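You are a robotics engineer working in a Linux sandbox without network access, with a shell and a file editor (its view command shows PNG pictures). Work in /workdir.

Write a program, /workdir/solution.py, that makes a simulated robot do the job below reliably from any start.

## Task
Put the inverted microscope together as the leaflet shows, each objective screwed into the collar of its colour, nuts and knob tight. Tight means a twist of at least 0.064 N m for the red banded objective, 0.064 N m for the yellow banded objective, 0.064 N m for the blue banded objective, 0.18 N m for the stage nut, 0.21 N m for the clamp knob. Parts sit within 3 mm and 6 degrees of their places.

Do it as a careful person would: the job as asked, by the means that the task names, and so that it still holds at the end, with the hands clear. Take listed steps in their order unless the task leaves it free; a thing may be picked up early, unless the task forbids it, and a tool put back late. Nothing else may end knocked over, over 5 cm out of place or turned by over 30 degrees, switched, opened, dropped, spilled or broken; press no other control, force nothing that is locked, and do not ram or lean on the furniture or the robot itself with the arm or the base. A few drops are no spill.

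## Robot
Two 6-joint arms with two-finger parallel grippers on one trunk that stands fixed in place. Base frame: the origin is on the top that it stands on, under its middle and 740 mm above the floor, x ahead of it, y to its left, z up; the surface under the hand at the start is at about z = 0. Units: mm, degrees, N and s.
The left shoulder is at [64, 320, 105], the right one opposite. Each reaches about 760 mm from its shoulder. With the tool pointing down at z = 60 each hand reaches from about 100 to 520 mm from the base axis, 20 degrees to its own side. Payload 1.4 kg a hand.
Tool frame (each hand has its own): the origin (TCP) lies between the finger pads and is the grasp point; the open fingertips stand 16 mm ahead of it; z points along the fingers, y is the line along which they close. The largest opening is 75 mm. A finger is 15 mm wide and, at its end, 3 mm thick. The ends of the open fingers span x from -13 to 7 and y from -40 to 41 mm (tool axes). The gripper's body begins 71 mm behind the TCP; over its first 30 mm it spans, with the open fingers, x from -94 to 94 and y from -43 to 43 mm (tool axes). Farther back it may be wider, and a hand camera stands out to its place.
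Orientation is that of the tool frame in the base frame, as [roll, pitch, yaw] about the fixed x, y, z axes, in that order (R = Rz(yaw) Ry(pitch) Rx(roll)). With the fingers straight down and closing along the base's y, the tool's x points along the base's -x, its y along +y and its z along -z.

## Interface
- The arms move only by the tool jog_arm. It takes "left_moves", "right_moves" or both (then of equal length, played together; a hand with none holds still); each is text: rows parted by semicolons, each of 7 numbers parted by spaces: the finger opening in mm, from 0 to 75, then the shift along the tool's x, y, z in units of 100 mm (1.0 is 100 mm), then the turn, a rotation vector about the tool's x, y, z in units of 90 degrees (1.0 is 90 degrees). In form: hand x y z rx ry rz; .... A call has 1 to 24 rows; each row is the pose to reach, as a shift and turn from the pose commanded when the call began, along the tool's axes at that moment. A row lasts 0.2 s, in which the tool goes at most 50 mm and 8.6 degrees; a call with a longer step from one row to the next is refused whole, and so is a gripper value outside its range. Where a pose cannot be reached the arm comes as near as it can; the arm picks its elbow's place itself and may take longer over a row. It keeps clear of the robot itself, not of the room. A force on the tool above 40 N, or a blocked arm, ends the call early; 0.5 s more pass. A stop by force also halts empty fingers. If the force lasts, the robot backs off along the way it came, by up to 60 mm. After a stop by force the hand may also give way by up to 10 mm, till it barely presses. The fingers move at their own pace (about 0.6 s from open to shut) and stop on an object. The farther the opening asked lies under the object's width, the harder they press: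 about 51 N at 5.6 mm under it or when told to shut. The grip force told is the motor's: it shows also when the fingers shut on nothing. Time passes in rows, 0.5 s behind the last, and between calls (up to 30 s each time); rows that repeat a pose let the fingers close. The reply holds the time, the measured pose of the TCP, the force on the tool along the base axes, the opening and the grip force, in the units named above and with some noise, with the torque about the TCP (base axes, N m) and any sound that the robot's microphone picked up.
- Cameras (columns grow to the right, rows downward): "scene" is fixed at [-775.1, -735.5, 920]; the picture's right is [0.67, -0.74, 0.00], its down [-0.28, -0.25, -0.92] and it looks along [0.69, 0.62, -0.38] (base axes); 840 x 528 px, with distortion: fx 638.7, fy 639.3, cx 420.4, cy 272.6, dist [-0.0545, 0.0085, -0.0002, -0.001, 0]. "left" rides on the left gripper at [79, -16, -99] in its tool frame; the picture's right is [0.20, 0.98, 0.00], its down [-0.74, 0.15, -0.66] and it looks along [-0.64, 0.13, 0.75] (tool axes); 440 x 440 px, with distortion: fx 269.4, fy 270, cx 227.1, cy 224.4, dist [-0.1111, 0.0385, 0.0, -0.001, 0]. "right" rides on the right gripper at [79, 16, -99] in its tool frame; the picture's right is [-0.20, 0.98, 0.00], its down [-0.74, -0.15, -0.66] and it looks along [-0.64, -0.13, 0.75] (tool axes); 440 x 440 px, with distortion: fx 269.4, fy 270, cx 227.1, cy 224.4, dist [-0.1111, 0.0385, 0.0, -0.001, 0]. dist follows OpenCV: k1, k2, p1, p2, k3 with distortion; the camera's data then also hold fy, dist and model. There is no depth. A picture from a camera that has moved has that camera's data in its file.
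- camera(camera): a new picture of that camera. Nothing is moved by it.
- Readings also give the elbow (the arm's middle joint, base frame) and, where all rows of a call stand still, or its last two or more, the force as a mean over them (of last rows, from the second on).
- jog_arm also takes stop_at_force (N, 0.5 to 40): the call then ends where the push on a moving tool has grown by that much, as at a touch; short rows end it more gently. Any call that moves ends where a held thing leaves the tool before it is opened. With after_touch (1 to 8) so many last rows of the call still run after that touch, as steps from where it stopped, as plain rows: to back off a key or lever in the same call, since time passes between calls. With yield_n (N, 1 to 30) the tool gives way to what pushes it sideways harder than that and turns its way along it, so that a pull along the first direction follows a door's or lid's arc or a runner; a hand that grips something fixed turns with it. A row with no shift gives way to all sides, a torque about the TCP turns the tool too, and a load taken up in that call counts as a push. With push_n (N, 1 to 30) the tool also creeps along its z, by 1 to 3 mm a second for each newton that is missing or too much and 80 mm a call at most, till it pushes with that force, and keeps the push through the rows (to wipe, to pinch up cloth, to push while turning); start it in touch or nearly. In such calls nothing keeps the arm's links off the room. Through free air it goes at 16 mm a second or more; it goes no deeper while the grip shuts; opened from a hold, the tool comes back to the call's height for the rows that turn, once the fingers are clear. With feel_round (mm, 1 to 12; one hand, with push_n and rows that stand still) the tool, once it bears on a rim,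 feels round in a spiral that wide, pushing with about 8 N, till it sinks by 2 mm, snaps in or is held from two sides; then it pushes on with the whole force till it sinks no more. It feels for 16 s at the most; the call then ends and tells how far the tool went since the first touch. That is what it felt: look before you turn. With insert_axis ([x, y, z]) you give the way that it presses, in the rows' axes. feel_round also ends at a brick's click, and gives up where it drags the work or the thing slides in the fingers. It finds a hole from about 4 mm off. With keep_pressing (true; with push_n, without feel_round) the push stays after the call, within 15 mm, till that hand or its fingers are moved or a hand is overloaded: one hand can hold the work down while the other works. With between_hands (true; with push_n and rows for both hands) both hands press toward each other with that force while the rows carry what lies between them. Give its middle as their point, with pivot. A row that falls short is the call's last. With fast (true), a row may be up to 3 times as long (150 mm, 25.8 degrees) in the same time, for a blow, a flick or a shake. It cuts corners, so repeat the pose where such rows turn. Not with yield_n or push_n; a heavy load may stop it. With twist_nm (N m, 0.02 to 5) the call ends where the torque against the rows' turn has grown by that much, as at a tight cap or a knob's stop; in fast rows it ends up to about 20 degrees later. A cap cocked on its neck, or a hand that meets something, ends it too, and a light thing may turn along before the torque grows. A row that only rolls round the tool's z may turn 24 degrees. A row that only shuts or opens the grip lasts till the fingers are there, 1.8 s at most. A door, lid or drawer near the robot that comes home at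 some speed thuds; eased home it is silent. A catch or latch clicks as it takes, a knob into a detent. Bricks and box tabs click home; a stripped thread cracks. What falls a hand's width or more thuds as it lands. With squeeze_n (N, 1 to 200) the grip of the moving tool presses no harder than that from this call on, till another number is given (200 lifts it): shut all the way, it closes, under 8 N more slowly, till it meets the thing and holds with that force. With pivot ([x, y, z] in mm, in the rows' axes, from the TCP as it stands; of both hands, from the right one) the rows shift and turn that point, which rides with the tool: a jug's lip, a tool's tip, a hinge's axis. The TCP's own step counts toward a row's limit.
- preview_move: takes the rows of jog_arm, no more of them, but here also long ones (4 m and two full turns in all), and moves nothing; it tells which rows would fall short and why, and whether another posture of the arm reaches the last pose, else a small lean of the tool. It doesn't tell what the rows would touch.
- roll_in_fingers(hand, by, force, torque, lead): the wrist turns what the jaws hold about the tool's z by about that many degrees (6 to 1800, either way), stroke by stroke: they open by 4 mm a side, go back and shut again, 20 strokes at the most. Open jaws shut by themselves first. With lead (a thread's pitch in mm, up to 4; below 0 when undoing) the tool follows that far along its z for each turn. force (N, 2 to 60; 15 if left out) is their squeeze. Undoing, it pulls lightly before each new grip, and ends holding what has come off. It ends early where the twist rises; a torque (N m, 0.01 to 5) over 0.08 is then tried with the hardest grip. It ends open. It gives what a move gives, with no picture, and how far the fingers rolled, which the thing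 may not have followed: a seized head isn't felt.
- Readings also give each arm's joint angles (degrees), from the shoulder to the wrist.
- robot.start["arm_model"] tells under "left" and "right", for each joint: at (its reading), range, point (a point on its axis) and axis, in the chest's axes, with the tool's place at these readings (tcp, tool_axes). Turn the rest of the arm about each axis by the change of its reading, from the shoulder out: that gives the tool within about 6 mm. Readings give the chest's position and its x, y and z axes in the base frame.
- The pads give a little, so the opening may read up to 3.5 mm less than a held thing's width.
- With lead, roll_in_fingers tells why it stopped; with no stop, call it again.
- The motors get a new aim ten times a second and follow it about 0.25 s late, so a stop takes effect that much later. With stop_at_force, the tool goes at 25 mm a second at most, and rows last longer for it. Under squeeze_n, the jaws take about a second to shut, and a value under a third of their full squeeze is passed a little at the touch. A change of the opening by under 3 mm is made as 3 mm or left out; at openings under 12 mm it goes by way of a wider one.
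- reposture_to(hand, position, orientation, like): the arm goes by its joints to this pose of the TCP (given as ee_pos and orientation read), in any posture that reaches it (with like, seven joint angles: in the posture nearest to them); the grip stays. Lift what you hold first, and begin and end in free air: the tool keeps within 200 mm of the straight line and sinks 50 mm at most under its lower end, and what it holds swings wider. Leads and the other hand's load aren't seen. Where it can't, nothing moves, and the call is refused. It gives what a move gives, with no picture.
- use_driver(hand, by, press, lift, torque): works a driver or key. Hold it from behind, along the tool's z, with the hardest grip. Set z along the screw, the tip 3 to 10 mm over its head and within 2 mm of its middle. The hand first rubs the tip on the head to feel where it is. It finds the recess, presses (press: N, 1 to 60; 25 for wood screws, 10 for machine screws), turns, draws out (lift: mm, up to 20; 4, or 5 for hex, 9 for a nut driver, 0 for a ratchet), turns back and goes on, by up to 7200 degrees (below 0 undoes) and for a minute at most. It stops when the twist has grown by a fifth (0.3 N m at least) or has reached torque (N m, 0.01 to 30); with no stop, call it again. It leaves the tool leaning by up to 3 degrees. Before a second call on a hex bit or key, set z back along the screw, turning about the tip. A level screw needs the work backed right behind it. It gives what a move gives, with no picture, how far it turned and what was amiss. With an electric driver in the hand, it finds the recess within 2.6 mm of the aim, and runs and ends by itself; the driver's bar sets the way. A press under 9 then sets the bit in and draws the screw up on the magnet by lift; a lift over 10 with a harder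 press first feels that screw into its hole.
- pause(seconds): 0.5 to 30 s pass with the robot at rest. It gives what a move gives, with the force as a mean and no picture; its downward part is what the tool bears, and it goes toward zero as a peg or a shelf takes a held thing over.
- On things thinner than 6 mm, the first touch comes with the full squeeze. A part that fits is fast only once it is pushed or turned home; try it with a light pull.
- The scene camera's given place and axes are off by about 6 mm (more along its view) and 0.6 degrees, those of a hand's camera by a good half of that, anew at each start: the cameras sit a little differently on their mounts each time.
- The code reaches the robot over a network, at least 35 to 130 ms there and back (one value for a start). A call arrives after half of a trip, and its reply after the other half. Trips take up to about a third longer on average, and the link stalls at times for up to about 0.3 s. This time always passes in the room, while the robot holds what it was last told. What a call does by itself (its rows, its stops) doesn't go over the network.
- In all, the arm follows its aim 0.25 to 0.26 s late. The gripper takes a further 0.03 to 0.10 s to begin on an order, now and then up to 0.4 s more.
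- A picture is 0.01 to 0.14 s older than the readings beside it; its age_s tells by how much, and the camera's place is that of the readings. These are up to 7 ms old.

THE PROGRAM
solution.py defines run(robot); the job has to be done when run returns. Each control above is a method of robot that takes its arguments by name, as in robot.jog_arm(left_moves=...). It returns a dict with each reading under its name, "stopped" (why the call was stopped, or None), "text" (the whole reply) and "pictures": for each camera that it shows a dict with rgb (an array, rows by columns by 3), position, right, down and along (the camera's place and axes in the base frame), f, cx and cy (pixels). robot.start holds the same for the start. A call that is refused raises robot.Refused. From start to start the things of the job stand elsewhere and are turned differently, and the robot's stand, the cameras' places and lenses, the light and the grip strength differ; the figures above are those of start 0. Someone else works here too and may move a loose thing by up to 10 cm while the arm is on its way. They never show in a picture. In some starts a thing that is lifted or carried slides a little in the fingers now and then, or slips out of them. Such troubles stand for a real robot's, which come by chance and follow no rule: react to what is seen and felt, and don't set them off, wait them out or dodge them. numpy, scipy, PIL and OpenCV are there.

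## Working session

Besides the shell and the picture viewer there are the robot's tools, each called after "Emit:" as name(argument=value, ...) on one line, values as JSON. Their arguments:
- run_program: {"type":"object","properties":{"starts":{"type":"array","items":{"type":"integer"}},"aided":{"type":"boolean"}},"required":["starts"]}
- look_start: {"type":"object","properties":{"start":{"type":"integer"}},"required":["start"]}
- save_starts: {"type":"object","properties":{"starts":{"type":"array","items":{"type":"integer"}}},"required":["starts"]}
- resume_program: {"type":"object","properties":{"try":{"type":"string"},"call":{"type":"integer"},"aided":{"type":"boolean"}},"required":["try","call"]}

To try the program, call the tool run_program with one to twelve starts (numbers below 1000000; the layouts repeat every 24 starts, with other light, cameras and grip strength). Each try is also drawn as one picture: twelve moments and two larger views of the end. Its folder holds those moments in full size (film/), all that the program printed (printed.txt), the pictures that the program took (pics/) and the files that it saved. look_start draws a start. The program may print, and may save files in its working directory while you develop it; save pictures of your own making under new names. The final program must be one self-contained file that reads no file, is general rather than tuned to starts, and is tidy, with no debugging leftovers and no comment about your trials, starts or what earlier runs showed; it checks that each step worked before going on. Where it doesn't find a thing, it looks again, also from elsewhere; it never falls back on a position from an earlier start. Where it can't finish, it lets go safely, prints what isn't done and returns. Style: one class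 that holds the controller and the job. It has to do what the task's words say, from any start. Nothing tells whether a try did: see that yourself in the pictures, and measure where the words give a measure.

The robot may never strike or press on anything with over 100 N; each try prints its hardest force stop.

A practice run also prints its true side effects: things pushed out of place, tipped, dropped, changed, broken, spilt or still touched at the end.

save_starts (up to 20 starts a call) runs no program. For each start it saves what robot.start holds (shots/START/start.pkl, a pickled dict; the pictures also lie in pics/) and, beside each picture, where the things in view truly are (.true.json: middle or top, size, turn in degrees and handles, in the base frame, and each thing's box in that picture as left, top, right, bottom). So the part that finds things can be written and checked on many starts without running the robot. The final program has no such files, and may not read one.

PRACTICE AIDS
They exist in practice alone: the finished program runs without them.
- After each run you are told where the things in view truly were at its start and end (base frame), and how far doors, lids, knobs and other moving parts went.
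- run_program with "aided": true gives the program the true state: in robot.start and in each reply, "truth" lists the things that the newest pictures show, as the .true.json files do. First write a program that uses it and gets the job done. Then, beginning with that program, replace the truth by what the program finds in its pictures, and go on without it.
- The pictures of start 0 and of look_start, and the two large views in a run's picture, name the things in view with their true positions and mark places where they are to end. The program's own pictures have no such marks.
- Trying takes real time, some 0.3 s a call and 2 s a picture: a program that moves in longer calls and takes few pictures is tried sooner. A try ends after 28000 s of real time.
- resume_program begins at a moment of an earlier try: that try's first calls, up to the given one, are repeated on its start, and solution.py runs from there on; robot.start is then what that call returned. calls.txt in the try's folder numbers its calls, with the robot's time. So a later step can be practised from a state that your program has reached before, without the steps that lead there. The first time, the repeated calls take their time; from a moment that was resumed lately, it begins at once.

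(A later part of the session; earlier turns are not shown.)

```bash
cd /workdir && ls && wc -l src/* && cat src/a_head.py
```

```text
dev
pics
runs
shots
solution.py
src
start0
v
  536 src/a_head.py
  455 src/b_see.py
  235 src/c_move.py
  342 src/d_job.py
 1568 total
"""Puts the inverted microscope together as its leaflet shows.

The hand cameras are matched against models of the stand, the parts and the
fingers. One Kalman filter turns those matches into the poses of all things and
into the errors of both arms, so every picture also improves the calibration.
Lengths are in mm and angles in degrees; poses are 4 x 4 matrices.
"""
from types import SimpleNamespace as Record

import cv2
import numpy as np
from scipy.sparse.csgraph import shortest_path
from scipy.spatial import cKDTree
from scipy.spatial.transform import Rotation

X, Y, Z = np.eye(3)


# ---------------------------------------------------------------- poses

def pose(place=(0, 0, 0), turn=(0, 0, 0)):
    """Pose from a position and a rotation vector; both may be stacks."""
    place, turn = np.broadcast_arrays(np.asarray(place, float), np.asarray(turn, float))
    out = np.zeros(place.shape[:-1] + (4, 4))
    out[..., :3, :3] = Rotation.from_rotvec(np.radians(turn).reshape(-1, 3)).as_matrix().reshape(place.shape + (3,))
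    out[..., :3, 3] = place
    out[..., 3, 3] = 1
    return out


def spin(axis, angle):
    return pose(turn=np.multiply.outer(angle, axis))


def shift(axis, length):
    return pose(np.multiply.outer(length, axis))


def twist(six):
    return pose(six[..., :3], six[..., 3:])


def untwist(frame):
    turn = Rotation.from_matrix(frame[..., :3, :3].reshape(-1, 3, 3)).as_rotvec(degrees=True)
    return np.concatenate([frame[..., :3, 3], turn.reshape(frame.shape[:-2] + (3,))], -1)


def inverse(frame):
    return np.linalg.inv(frame)


def carry(frame, points):
    """Points given in a frame, expressed in the frame's parent."""
    return np.asarray(points, float) @ np.swapaxes(frame[..., :3, :3], -1, -2) + frame[..., None, :3, 3]


def norm(vectors):
    return np.linalg.norm(vectors, axis=-1)


def unit(vectors):
    return vectors / np.maximum(norm(vectors), 1e-9)[..., None]


def screws(frame):
    """World motions (velocity at the origin, turn) for 1 mm or 1 degree along each axis of a frame."""
    axes = frame[:3, :3]
    return np.block([[axes, np.cross(frame[:3, 3], np.radians(axes).T).T], [0 * axes, np.radians(axes)]])


def grid(*ranges):
    return np.stack(np.meshgrid(*ranges, indexing='ij'), -1).reshape(-1, len(ranges))


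# ---------------------------------------------------------------- models

# Colour of each material against the table's: log red/green, log blue/green and
# log brightness, then the spread of the hue and of the brightness.
COLOURS = np.array([
    [0., 0., -.05, .05, .35],
    [.02, -.01, -.05, .07, .55],
    [.06, -.08, 0., .045, .5],
    [.02, 0., -1.25, .12, .45],
    [.9, -.06, -.7, .4, .6],
    [.22, -1.1, -.1, .45, .6],
    [-.45, .5, -.5, .27, .6],
    [.27, -.85, -.45, .35, .6],
    [-.65, -.48, -.7, .3, .7],
    [-.9, .02, -.55, .3, .5],
    [.48, .05, -.2, .22, .6]])
TABLE, STEEL, CREAM, BLACK, RED, YELLOW, BLUE, BRASS, GREEN, TEAL, PINK = range(len(COLOURS))
SOFT = 'no sharp edge'


def lathe(*profile, frame=np.eye(4), solid=True):
    """A turned body. The profile runs up its outside and down its inside: (radius, height, material onward)."""
    origin, (across, along, axis) = frame[:3, 3], frame[:3, :3].T
    cones = [[*origin, *axis, *a[:2], *b[:2], a[2]] for a, b in zip(profile, profile[1:])]
    arcs = [[*origin + axis * z, *across * r, *along * r] for r, z, *rest in profile if r and SOFT not in rest]
    radii, heights = np.array([point[:2] for point in profile]).T
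    middle = frame @ shift(Z, (heights.max() + heights.min()) / 2)
    return dict(cones=cones, arcs=arcs, solids=[[*inverse(middle)[:3].flat, radii.max(), 0, np.ptp(heights) / 2]] * solid)


def corners(x0, x1, y, z):
    return np.array([(x0, -y, z), (x1, -y, z), (x1, y, z), (x0, y, z)], float)


def band(first, second, material, edges=''):
    """Four faces between two rings of corners, with edges on the first ring (a), the second (b) or between (c)."""
    a, b = np.roll(first, -1, 0), np.roll(second, -1, 0)
    ends = dict(a=np.c_[first, a], b=np.c_[second, b], c=np.c_[first, second])
    return dict(quads=np.c_[first, a, b, second, [material] * 4], lines=[line for key in edges for line in ends[key]])


def block(x0, x1, y, z0, z1, material, edges='abc', hole=None, solid=True):
    """A box, with an upright rectangular hole (half length, half width) if one is given."""
    top, x = corners(x0, x1, y, z1), (x0 + x1) / 2
    dx, dy = hole or (0, 0)
    mouth = corners(x - dx, x + dx, dy, z1)
    pieces = [band(corners(x0, x1, y, z0), top, material, edges), band(top, mouth, material, 'b' * bool(hole))]
    if hole:
        pieces.append(band(mouth, corners(x - dx, x + dx, dy, z0), material))
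    box = [*pose((-x, 0, -(z0 + z1) / 2))[:3].flat, (x1 - x0) / 2, y, (z1 - z0) / 2]
    return merged(*pieces, dict(solids=[box] * solid))


def merged(*pieces):
    widths = dict(cones=11, quads=13, arcs=9, lines=6, solids=15)
    return {key: np.array([row for piece in pieces for row in piece.get(key, ())], float).reshape(-1, width)
            for key, width in widths.items()}


def model(*pieces):
    """Faces (cones, quads), edges (arcs, lines), solids to keep clear of, and a ball round it all."""
    body = Record(**merged(*pieces))
    ends = np.r_[body.cones[:, [0, 1, 2, 3, 4, 5, 6, 7]], body.cones[:, [0, 1, 2, 3, 4, 5, 8, 9]]]
    points = np.r_[ends[:, :3] + ends[:, 3:6] * ends[:, 7:], body.quads[:, :12].reshape(-1, 3)]
    reach = np.r_[ends[:, 6], np.zeros(4 * len(body.quads))]
    body.centre = (points.min(0) + points.max(0)) / 2
    body.radius = (norm(points - body.centre) + reach).max()
    return body


def edge_points(body, eye, density):
    """Points, tangents and curve numbers of a model's edges and outlines, about `density` to a radian of view."""
    walls = body.cones[body.cones[:, 9] > body.cones[:, 7]]
    origin, axis, (r0, z0, r1, z1) = walls[:, :3], walls[:, 3:6], walls[:, 6:10].T[..., None]
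    height = ((eye - origin) * axis).sum(1, keepdims=True)
    toward = eye - origin - axis * height
    cos = np.clip((r0 + (r1 - r0) * (height - z0) / (z1 - z0)) / (norm(toward)[:, None] + 1e-6), -1, 1)
    lines = [body.lines]
    for side in (1, -1):
        out = unit(toward) * cos + side * np.cross(axis, unit(toward)) * np.sqrt(1 - cos ** 2)
        lines.append(np.c_[origin + axis * z0 + out * r0, origin + axis * z1 + out * r1][abs(cos[:, 0]) < .99])
    lines = np.vstack(lines)
    curves = np.r_[body.arcs, np.c_[lines[:, :3], lines[:, 3:] - lines[:, :3], 0 * lines[:, :3]]]
    is_arc = np.arange(len(curves)) < len(body.arcs)
    length = norm(curves[:, 3:6]) * np.where(is_arc, 2 * np.pi, 1)
    counts = np.clip(np.round(length * density / norm(curves[:, :3] - eye)), 0, 70).astype(int)
    curve = np.repeat(np.arange(len(curves)), counts)
    t = ((np.arange(len(curve)) - (np.cumsum(counts) - counts)[curve] + .5) / counts[curve])[:, None]
    start, u, v = np.split(curves[curve], 3, axis=1)
    cos, sin, is_arc = np.cos(2 * np.pi * t), np.sin(2 * np.pi * t), is_arc[curve, None]
    return start + np.where(is_arc, u * cos + v * sin, u * t), unit(np.where(is_arc, v * cos - u * sin, u)), curve


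def hits(body, eye, rays):
    """Distance to the first face of a model along each ray, and that face's material."""
    with np.errstate(all='ignore'):
        axis, offset, (r0, z0, r1, z1) = body.cones[:, 3:6], eye - body.cones[:, :3], body.cones[:, 6:10].T
        height, climb = (offset * axis).sum(1), rays @ axis.T
        ee, ed, dd = (offset ** 2).sum(1) - height ** 2, rays @ offset.T - climb * height, 1 - climb ** 2
        slope = (r1 - r0) / (z1 - z0)
        radius = r0 + slope * (height - z0)
        a, b = dd - (slope * climb) ** 2, ed - radius * slope * climb
        root = np.sqrt(b * b - a * (ee - radius ** 2) - .05 * abs(a))
        flat = (z0 - height) / climb
        r = np.sqrt(ee + 2 * flat * ed + flat ** 2 * dd)
        cones = np.where((z0 == z1) & ((r - r0) * (r - r1) <= 0) & (flat > 0), flat, np.inf)
        for t in ((-b - root) / a, (root - b) / a):
            z = height + t * climb
            cones = np.where(((z - z0) * (z - z1) <= 0) & (t > 0) & (t < cones), t, cones)
        quad = body.quads[:, :12].reshape(-1, 4, 3) - eye
        normal = np.cross(quad[:, 2] - quad[:, 0], quad[:, 3] - quad[:, 1])
        t = (quad[:, 0] * normal).sum(1) / (rays @ normal.T)
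        side = [rays @ np.cross(quad[:, i - 1], quad[:, i]).T for i in range(4)]
        within = (np.minimum.reduce(side) >= -1e-6) | (np.maximum.reduce(side) <= 1e-6)
        depths = np.c_[cones, np.where(within & (t > 0), t, np.inf)]
    return depths.min(1), np.r_[body.cones[:, 10], body.quads[:, 12]].astype(int)[depths.argmin(1)]


TUBES = [pose((-138.9, y, 121.5), -25 * Y) for y in (32, -32)]
STUDS = [(-67.5, 62), (67.5, -62)]
LAMP_RING = shift(X, -112.5)
COLLARS = {RED: spin(Z, 180) @ shift(X, 28), YELLOW: spin(Z, 60) @ shift(X, 28), BLUE: spin(Z, -60) @ shift(X, 28)}


def stand_model():
    """The stand, seen from the middle of its four posts; x points from the eyepiece tubes to the pillar's socket."""
    pieces = [block(-155.1, 140.7, 75, 0, 44, CREAM, ''), block(-149.1, 134.7, 69, 44, 50, CREAM, ''),
              lathe((19.85, 50, STEEL, SOFT), (19.85, 52.2, STEEL), (0, 52.2), frame=shift(X, 28)),
              block(22, 34, 4, 52, 62.3, STEEL), block(90.8, 134.4, 25.8, 50, 99.8, CREAM, hole=(13.15, 16.16)),
              block(-150, -97, 59.6, 50, 77, CREAM, ''), block(-106, -97, 59.6, 77, 106, CREAM, ''),
              band(corners(-150, -97, 59.6, 77), corners(-98, -97, 59.6, 107), CREAM)]
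    for side, x, tube in zip((1, -1), (-149.1, 134.7), TUBES):
        rounding = dict(solid=False)
        pieces += [
            lathe((6, -147, CREAM, SOFT), (6, 132, SOFT), frame=pose((0, 69 * side, 44), 90 * Y), **rounding),
            lathe((6, -67, CREAM, SOFT), (6, 67, SOFT), frame=pose((x, 0, 44), 90 * X), **rounding),
            lathe((14.86, -31.7, BLACK), (14.86, 0, BLACK), (11.7, 0, BLACK), (11.7, -25, BLACK, SOFT), (0, -25), frame=tube),
            lathe((18.9, 75, BLACK), (18.9, 87.2, BLACK), (0, 87.2), frame=pose((-67.6, 0, 28), -90 * side * X)),
            dict(lines=[(-140, 75.2 * side, z, 125, 75.2 * side, z) for z in (8, 10.9)])]
    pieces += [lathe((6.95, 50, STEEL), (6.95, 110, STEEL), (0, 110), frame=pose((x, y, 0)))
               for x in (67.5, -67.5) for y in (62, -62)]
    pieces += [lathe((3, 110, STEEL, SOFT), (3, 131.3, STEEL, SOFT), (0, 132), frame=pose((x, y, 0))) for x, y in STUDS]
    return model(*pieces)


def finger_model(side):
    """One finger in the tool's axes, with its pad at y = 0."""
    def ring(z, far, thick):
        return np.array([(6.6, 0, z), (6.6, side * thick, z), (far, side * thick, z), (far, side * (8 - z) / 18, z)])

    rings = [ring(15.5, -3.5, 2.3), ring(-12.5, -28.7, 7.1), ring(-56, -68.3, 25.3), ring(-64, -75, 25.3)]
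    lines = np.array([(6.6, 2.92, 12, 6.6, 6.68, -9), (6.9, 8.37, -16, 6.6, 23.71, -52),
                      (-10.05, -.29, 8, -58.22, 2.77, -45)])
    return model(*[band(a, b, BLACK) for a, b in zip(rings, rings[1:])], dict(lines=lines * ([1, side, 1] * 2)))


def objective_model(height, colour):
    return model(lathe((8.2, 0, BRASS), (8.2, 5, STEEL, SOFT), (11.3, 5, STEEL), (11.2, height - 14, colour),
                       (11.2, height - 8, STEEL), (11.2, height - 7.2, STEEL, SOFT), (4.9, height, STEEL),
                       (2.7, height, BLACK), (0, height)))


def nut_model(radius, height, material):
    return model(lathe((radius - 6, 0, material), (radius - 6, 4, material, SOFT), (radius, 4, material),
                       (radius, height, material), (3, height, BLACK), (0, height)))


def leaflet_model():
    """The board on its easel, with the dark patch of its last drawing. It leans back along x."""
    board = shift(Z, 4.4) @ spin(Y, -60)
    sheet, patch = carry(board, corners(0, 302, 210.3, 0)), carry(board @ shift(Y, -146.5), corners(20, 72.2, 27.3, .9))
    return model(dict(quads=[[*sheet.flat, CREAM], [*patch.flat, BLACK]],
                      lines=np.r_[np.c_[sheet, np.roll(sheet, 1, 0)], np.c_[patch, np.roll(patch, 1, 0)]],
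                      solids=[[*inverse(board @ pose((151, 0, -20)))[:3].flat, 158, 218, 25],
                              [*pose((-110, 0, -20))[:3].flat, 90, 210, 20]]))


FINGERS = [finger_model(1), finger_model(-1)]
PALM = model(block(-94, 8, 70, -110, -62, BLACK, ''), band(corners(-94, 8, 70, -62), corners(-94, 8, 0, -62), BLACK))
MODELS = {
    'stand': stand_model(),
    'leaflet': leaflet_model(),
    'nosepiece': model(
        lathe((42.75, 0, STEEL), (42.75, 6.1, STEEL), (0, 6.1)),
        lathe((10.6, 6.1, BLACK), (10.6, 25, BLACK), (0, 25)),
        *[lathe((14.2, 6.1, colour), (14.2, 12.75, colour), (9.24, 12.75, colour), (9.24, 6.1), frame=frame)
          for colour, frame in COLLARS.items()]),
    'red objective': objective_model(33, RED),
    'yellow objective': objective_model(39, YELLOW),
    'blue objective': objective_model(45, BLUE),
    'stage plate': model(
        band(corners(-80, 80, 75, 0), corners(-80, 80, 75, 10), BLACK, 'abc'),
        band(corners(-80, 80, 75, 10), corners(-30, 30, 30, 10), BLACK),
        lathe((45, 10, BLACK, SOFT), (24.3, 10, BLACK), (22, 7, BLACK, SOFT), (22, 0), solid=False),
        *[lathe((3.6, 10, BLACK), (3.6, 0, SOFT), frame=pose((x, y, 0)), solid=False) for x, y in STUDS],
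        dict(solids=block(-80, 80, 75, 0, 10, BLACK)['solids'])),
    'stage nut': nut_model(13, 14, BRASS),
    'dish ring': model(lathe((21.6, 0, STEEL), (21.6, 7, STEEL, SOFT), (29, 7, STEEL), (29, 17, STEEL), (18.8, 17, STEEL),
                             (18, 12, STEEL, SOFT), (13.85, 12, STEEL), (13.85, 0))),
    'culture dish': model(lathe((17.4, 1.2, PINK), (17.4, 6.1, PINK), (0, 6.1)),
                          dict(solids=lathe((17.5, 0, PINK), (17.5, 13))['solids'])),
    'lamp pillar': model(block(-13, 13, 16, 0, 146, CREAM), block(-8.15, 8.15, 11.05, 146, 165.3, STEEL),
                         lathe((3, 165.3, STEEL, SOFT), (3, 180.3, STEEL, SOFT), (0, 181))),
    'lamp arm': model(lathe((26, 0, CREAM), (26, 16.3, CREAM), (15.7, 16.3, CREAM), (15.7, 0), frame=LAMP_RING),
                      block(-89, -17.85, 11.3, 1, 15.7, CREAM, 'ab'),
                      block(-17.85, 17.85, 19.7, 0, 22, CREAM, hole=(8.2, 11.2))),
    'clamp knob': nut_model(15.85, 15, BLACK),
    'condenser': model(lathe((11.7, 0, BLACK), (14.75, 3.8, BLACK, SOFT), (14.75, 7.4, STEEL), (14.75, 10.75, BLACK),
                             (14.75, 36.2, BLACK, SOFT), (19.85, 36.2, BLACK), (19.85, 48, BLACK), (16.3, 48, BLACK),
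                             (16.3, 42.3, BLACK, SOFT), (10.75, 42.3, STEEL), (0, 42.3))),
    'light filter': model(lathe((15.8, .3, GREEN), (15.8, 13.6, GREEN), (12.9, 14, GREEN), (0, 14))),
    'lamp housing': model(lathe((24.75, 0, TEAL), (24.75, 43.8, TEAL), (18.9, 50, TEAL), (0, 50))),
    'eyepiece': model(lathe((11.3, 0, STEEL), (11.3, 22, BLACK, SOFT), (14.85, 22, BLACK), (14.85, 31, STEEL),
                            (14.85, 33, BLACK), (14.85, 43.8, BLACK), (11.85, 43.8, BLACK, SOFT), (11.85, 54, BLACK),
                            (7.8, 54, STEEL), (0, 54))),
    'eyecup': model(lathe((16.25, 0, BLACK), (16.25, 12, BLACK, SOFT), (19, 14.65, BLACK), (19, 20, BLACK),
                          (14, 20, BLACK), (13.4, 12, BLACK, SOFT), (13.4, 0))),
}


# ---------------------------------------------------------------- the arms

# Each joint's place in the frame before it, and its axis: heading, shoulder,
# elbow, wrist pitch, wrist side, roll.
JOINTS = [((0, 0, 0), Z), ((20, 0, 105), Y), ((0, 0, 264), Y), ((-60, 0, 245), Y), ((0, 0, 74), -X), ((0, 0, 0), Z)]
TOOL = pose((44, 0, 165.9))
LIMITS = np.array([(-140, 140), (-86, 116), (5, 172), (-86, 86), (-85, 85), (-115, 115)])
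MIDDLE = np.array([0, 20, 90, 60, 0, 0])

# An arm's errors, as slices of its share of the filter's state: a small shift
# and turn ahead of each joint and of the tool, each joint's gain, bend and
# sag, the camera's mount, each joint's play, and the drift that none of these explain.
LINKS = slice(0, 42)
GAIN, BEND, SAG, MOUNT, PLAY, DRIFT = (slice(first, first + 6) for first in range(42, 78, 6))
ARM_SPREAD = np.r_[
    (2, 2, 3, 1, 1, 2), (.5, .5, .5, .15, 2, .15), (.5, .5, .5, .15, 2, .15), (.5, .5, .5, .15, 2, .15),
    (.5, .5, .5, 2, .15, .15), (.5, .5, .5, .15, .15, 2), (.5, .5, .5, .15, .15, .15),
    [1.] * 6, [.3] * 6, (0, .3, .3, .3, 0, 0), (3, 3, 4, .25, .25, .25),
    (.14, .04, .04, .06, .1, .1), (.33, .33, .33, .1, .1, .1)]


def chain(base, joints, errors=np.zeros(len(ARM_SPREAD))):
    """Frames of the six joints and of the tool. Joints or errors may be stacks."""
    offset = (joints - MIDDLE) / 100
    lean = np.sin(np.radians(np.cumsum(joints * [0, 1, 1, 1, 0, 0], -1)))
    load = np.cumsum(lean[..., ::-1] * [0, 0, .3, .5, .5, 0], -1)[..., ::-1]
    joints = joints + errors[..., GAIN] * offset + errors[..., BEND] * offset ** 2 + errors[..., SAG] * load + errors[..., PLAY]
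    slips = twist(errors[..., LINKS].reshape(errors.shape[:-1] + (7, 6)))
    frames = [base]
    for i, (place, axis) in enumerate(JOINTS):
        frames.append(frames[-1] @ pose(place) @ slips[..., i, :, :] @ spin(axis, joints[..., i]))
    return frames[1:] + [frames[-1] @ TOOL @ slips[..., 6, :, :] @ twist(errors[..., DRIFT])]


def solve(base, tool):
    """Joint angles for tool poses, and how many degrees they have to spare (below zero: out of reach)."""
    wrist = inverse(base) @ tool @ inverse(TOOL)
    place = wrist[..., :3, 3]
    heading = np.degrees(np.arctan2(place[..., 1], place[..., 0]))
    axes = spin(Z, -heading) @ wrist
    pitch = np.arctan2(axes[..., 0, 2], axes[..., 2, 2]) % (2 * np.pi)
    side = np.degrees(np.arcsin(np.clip(axes[..., 1, 2], -1, 1)))
    roll = np.degrees(np.arctan2(-axes[..., 0, 1] * np.cos(pitch) + axes[..., 2, 1] * np.sin(pitch),
                                 axes[..., 0, 0] * np.cos(pitch) - axes[..., 2, 0] * np.sin(pitch)))
    out, up = axes[..., 0, 3] - 20 - 74 * np.sin(pitch), axes[..., 2, 3] - 105 - 74 * np.cos(pitch)
    upper, fore = 264, np.hypot(60, 245)
    bend = np.arccos(np.clip((out ** 2 + up ** 2 - upper ** 2 - fore ** 2) / (2 * upper * fore), -1, 1))
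    shoulder = np.degrees(np.arctan2(out, up) - np.arctan2(fore * np.sin(bend), upper + fore * np.cos(bend)))
    elbow = np.degrees(bend + np.arctan2(60, 245))
    joints = np.stack([heading, shoulder, elbow, np.degrees(pitch) - shoulder - elbow, side, roll], -1)
    spare = np.minimum(joints - LIMITS[:, 0], LIMITS[:, 1] - joints).min(-1)
    return joints, np.minimum(spare, np.degrees(bend) - 15)


def finger_balls():
    """Balls (x, y, z, radius) that fill the finger on the +y side, with its pad at y = 0."""
    balls = []
    for z in (14.3, 11, 7, 2.5, -3, -9, -16, -25, -36, -52):
        radius = np.interp(-z, (-15.5, 12.5, 56), (2.3, 7.1, 25.3)) / 2
        far = -3.5 + .9 * (z - 15.5) + radius
        balls += [(x, radius, z, radius) for x in np.linspace(6.6 - radius, far, 2 + int((6.6 - far) / (3.5 + 1.5 * radius)))]
    return np.array(balls)


FINGER_BALLS = finger_balls()
PALM_BALLS = np.array([(x, y, -84, 21) for x in (-74, -44, -12) for y in (-26, 0, 26)]
                      + [(-44, 0, -120, 38), (-44, 0, -160, 38), (10, 0, -112, 22), (44, 0, -112, 22), (76, 0, -108, 20)])
# Balls of the links: the joint whose frame carries each, its place there and its radius.
LINK_BALLS = np.array([(0, 0, 0, 25, 50), (0, 0, 0, 65, 45)] + [(1, 0, 0, z, 42) for z in range(0, 265, 44)]
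                      + [(2, -60, 0, z, 40) for z in range(20, 246, 45)] + [(3, 0, 0, 37, 40), (3, 0, 0, 74, 40)], float)
TRUNK = np.array([(0, 0, z, 55) for z in range(0, 500, 40)], float)


def hand_balls(gap, camera):
    finger = FINGER_BALLS + [0, gap / 2, 0, 0]
    return np.r_[finger, finger * [1, -1, 1, 1], PALM_BALLS, [[*camera[:3, 3], 20]]]


def cover(body, frame):
    """Small balls along the edges of a model at a pose."""
    points = edge_points(body, np.array([300., 200, 300]), 60)[0]
    return np.pad(carry(frame, points[::len(points) // 60 + 1]), ((0, 0), (0, 1)), constant_values=1)


def link_balls(frames):
    return np.concatenate([carry(frames[joint], LINK_BALLS[LINK_BALLS[:, 0] == joint, 1:4]) for joint in range(4)], -2)


def between(points, radii, balls):
    """Least room between stacks of balls and other balls."""
    squares = ((points ** 2).sum(-1)[..., None] + (balls[..., None, :, :3] ** 2).sum(-1)
               - 2 * points @ np.swapaxes(balls[..., :3], -1, -2))
    return (np.sqrt(abs(squares)) - radii[:, None] - balls[..., None, :, 3]).min((-1, -2))


# ---------------------------------------------------------------- pictures

def project(view, points):
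    """Pixels of points given in the camera's frame."""
    depth = np.maximum(points[..., 2], 1)
    x, y = points[..., 0] / depth, points[..., 1] / depth
    r = np.minimum(x * x + y * y, 2.5)
    k1, k2, p1, p2 = view.distortion[:4].tolist()
    (fx, _, cx), (_, fy, cy) = view.lens[:2].tolist()
    scale = 1 + (k1 + k2 * r) * r + 2 * (p1 * y + p2 * x)
    return np.stack([(x * scale + p2 * r) * fx + cx, (y * scale + p1 * r) * fy + cy], -1)


def rays_of(view, pixels):
    flat = cv2.undistortPoints(np.asarray(pixels, float).reshape(-1, 1, 2), view.lens, view.distortion)[:, 0]
    return unit(np.c_[flat, np.ones(len(flat))])


def in_picture(view, pixels):
    return ((pixels > 4) & (pixels < np.array(view.image.shape[1::-1]) - 5)).all(-1)


def sample(image, pixels):
    pixels = pixels.astype(np.float32)
    return cv2.remap(image, pixels[..., 0], pixels[..., 1], cv2.INTER_CUBIC, borderMode=cv2.BORDER_REPLICATE)


def cast(scene, rays):
    """Depth, material and owner of what each ray from the camera meets. The scene lists (model, pose in the camera)."""
    depth, material, owner = np.full(len(rays), np.inf), np.full(len(rays), TABLE), np.full(len(rays), -1)
    for index, (body, frame) in enumerate(scene):
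        centre = carry(frame, [body.centre])[0]
        spare = centre @ centre - body.radius ** 2
        near = np.flatnonzero(rays @ centre > (np.sqrt(spare) if spare > 0 else -np.inf))
        if len(near):
            distance, found = hits(body, inverse(frame)[:3, 3], rays[near] @ frame[:3, :3])
            first = distance < depth[near]
            depth[near[first]], material[near[first]], owner[near[first]] = distance[first], found[first], index
    return depth, material, owner


def subset(record, keep):
    return Record(**{key: value[keep] for key, value in vars(record).items()})


def trace(view, scene, subjects, spacing=4., aside=2., framed=True):
    """The edge points of some of a scene's things that the camera should see, with the materials on both sides."""
    focal, parts = view.lens[0, 0], []
    for index in subjects:
        body, frame = scene[index]
        local, tangent, curve = edge_points(body, inverse(frame)[:3, 3], focal / spacing)
        parts.append((local, carry(frame, local), tangent @ frame[:3, :3].T, curve + 1000 * index))
    local, point, tangent, curve = map(np.concatenate, zip(*parts))
    pixel, distance = project(view, point), norm(point)
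    along = project(view, point + .1 * tangent) - pixel
    edges = Record(local=local, point=point, pixel=pixel, normal=unit(along)[:, ::-1] * [1, -1], curve=curve, owner=curve // 1000)
    edges = subset(edges, (point[:, 2] > 20) & (norm(along) * distance > .025 * focal) & (in_picture(view, pixel) | (not framed)))
    edges = subset(edges, cast(scene, unit(edges.point))[0] > norm(edges.point) - .8)
    step = np.c_[edges.normal, 0 * edges.curve] * edges.point[:, 2:] * aside / focal
    depth, material, owner = (x.reshape(2, -1).T for x in cast(scene, unit(np.r_[edges.point - step, edges.point + step])))
    edges.sides = material
    covered = (owner != edges.owner[:, None]) & (depth < norm(edges.point)[:, None] - 5)
    return subset(edges, ~covered.any(1))


def colour_steps(edges):
    """The change of log colour to expect across each edge."""
    red, blue, light = COLOURS[:, :3].T
    colours = np.c_[red, 0 * red, blue] + (light - (red + blue) / 3)[:, None]
    return colours[edges.sides[:, 1]] - colours[edges.sides[:, 0]]


def elbow_room(edges):
    """Pixels from each edge point to the next parallel edge that could be taken for it, backward and forward."""
    a, b = cKDTree(edges.pixel).query_pairs(9, output_type='ndarray').T
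    a, b = np.r_[a, b], np.r_[b, a]
    strong, apart, normal = norm(colour_steps(edges)) > .5, edges.pixel[b] - edges.pixel[a], edges.normal[a]
    across = (apart * normal).sum(1)
    rival = ((edges.curve[a] != edges.curve[b]) & (abs((normal * edges.normal[b]).sum(1)) > .9)
             & (norm(apart) ** 2 - across ** 2 < 6) & ~strong[a])
    room = np.full((len(strong), 2), 99.)
    np.minimum.at(room, (a[rival], (across[rival] > 0).astype(int)), abs(across[rival]))
    return room


def measure(view, edges, pixel, reach, room=None):
    """Offset along the normal to the likeliest edge in the picture, and a weight from 0 (none) to 1 (clear)."""
    steps = np.arange(-reach - 1, reach + 1.01, .5)
    line = pixel[:, None] + edges.normal[:, None] * steps[:, None]
    profile = sum(sample(view.image, line + edges.normal[:, None, ::-1] * [k, -k]) for k in (-1.2, 0, 1.2)) / 3
    slope, expected = profile[:, 2:] - profile[:, :-2], colour_steps(edges)
    signed = (slope * unit(expected)[:, None]).sum(2)
    strength = np.where(norm(expected)[:, None] > .5, np.maximum(signed, 0), norm(slope)) / np.sqrt(3) / view.grain
    before, here, after, steps = strength[:, :-2], strength[:, 1:-1], strength[:, 2:], steps[2:-2]
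    peak = (here >= before) & (here > after) & (here > 1) & in_picture(view, line[:, 2:-2])
    if room is not None:
        peak &= (steps > -room[:, :1] / 2) & (steps < room[:, 1:] / 2)
    merit = peak * np.sqrt(np.minimum(here, 12)) * np.exp(-.5 * (steps / (.6 * reach)) ** 2)
    best = np.arange(len(pixel)), merit.argmax(1)
    fine = .25 * (before - after)[best] / np.minimum((before + after - 2 * here)[best], -1e-6)
    return np.where(merit[best] > 0, steps[best[1]] + fine, reach), np.minimum(here[best] / 5, 1) * (merit[best] > 0)


def hues(image):
    """Log red/green, log blue/green and log brightness of each pixel."""
    logs = np.log(cv2.GaussianBlur(image, (0, 0), .7) + 8)
    return np.dstack([logs[..., 0] - logs[..., 1], logs[..., 2] - logs[..., 1], np.log(np.exp(logs).mean(2))])


def likeness(view, slack):
    """Maps of how well each pixel, or one within `slack`, shows each material and each of eight edge directions."""
    if slack not in view.maps:
        tone = hues(view.image) - view.table
        maps = [1 / (1 + (((tone[..., :2] - colour[:2]) ** 2).sum(2) / colour[3] ** 2
                          + ((tone[..., 2] - colour[2]) / colour[4]) ** 2) ** 2 / 6) for colour in COLOURS.astype(np.float32)]
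        smooth = cv2.GaussianBlur(view.image, (0, 0), .6)
        across, down = (cv2.Sobel(smooth, cv2.CV_32F, *order, scale=1 / 8) for order in ((1, 0), (0, 1)))
        pixels = np.dstack(np.meshgrid(*map(np.arange, view.image.shape[1::-1])))
        for angle in np.arange(8) * np.pi / 8:
            cos, sin = float(np.cos(angle)), float(np.sin(angle))
            steep = norm(across * cos + down * sin)
            crest = np.all([steep >= sample(steep, pixels + [k * cos, k * sin]) for k in (1, -1)], 0)
            clear = (steep - 1.3 * norm(down * cos - across * sin)) / view.grain
            maps.append(crest * np.clip(clear / 1.5 - .2, 0, 1))
        disc = cv2.getStructuringElement(cv2.MORPH_ELLIPSE, (2 * slack + 1,) * 2)
        maps[len(COLOURS):] = [cv2.dilate(m, disc) for m in maps[len(COLOURS):]]
        view.maps[slack] = np.array([cv2.GaussianBlur(m, (0, 0), .5 * slack) for m in maps], np.float32)
    return view.maps[slack]


def rate(view, edges, frames, slack):
    """How well traced edges agree with the picture at each of many poses in the camera, from 0 to 1."""
    maps = likeness(view, slack)
    pixel = project(view, carry(frames, edges.local).astype(np.float32))
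    shown = in_picture(view, pixel)

    def read(layer, where):
        u, v = np.clip(where + .5, 0, np.array(maps.shape[:0:-1]) - 1).astype(int).transpose(2, 0, 1)
        return maps[layer, v, u], view.open[v, u]

    direction = np.round(np.arctan2(edges.normal[:, 1], edges.normal[:, 0]) * 8 / np.pi).astype(int) % 8
    edge, free = read(direction + len(COLOURS), pixel)
    colour = [read(edges.sides[:, i], pixel + k * (slack + 1) * edges.normal)[0] for i, k in enumerate((-1, 1))]
    weight = np.where(edges.sides[:, 0] == edges.sides[:, 1], .4, 1)
    seen = weight * shown * free
    agreement = (.15 + .85 * edge) * (.1 + .9 * colour[0]) ** .5 * (.1 + .9 * colour[1]) ** .5
    return (agreement * seen).sum(1) / (.75 * seen.sum(1) + .25 * weight.sum() + 2)
```

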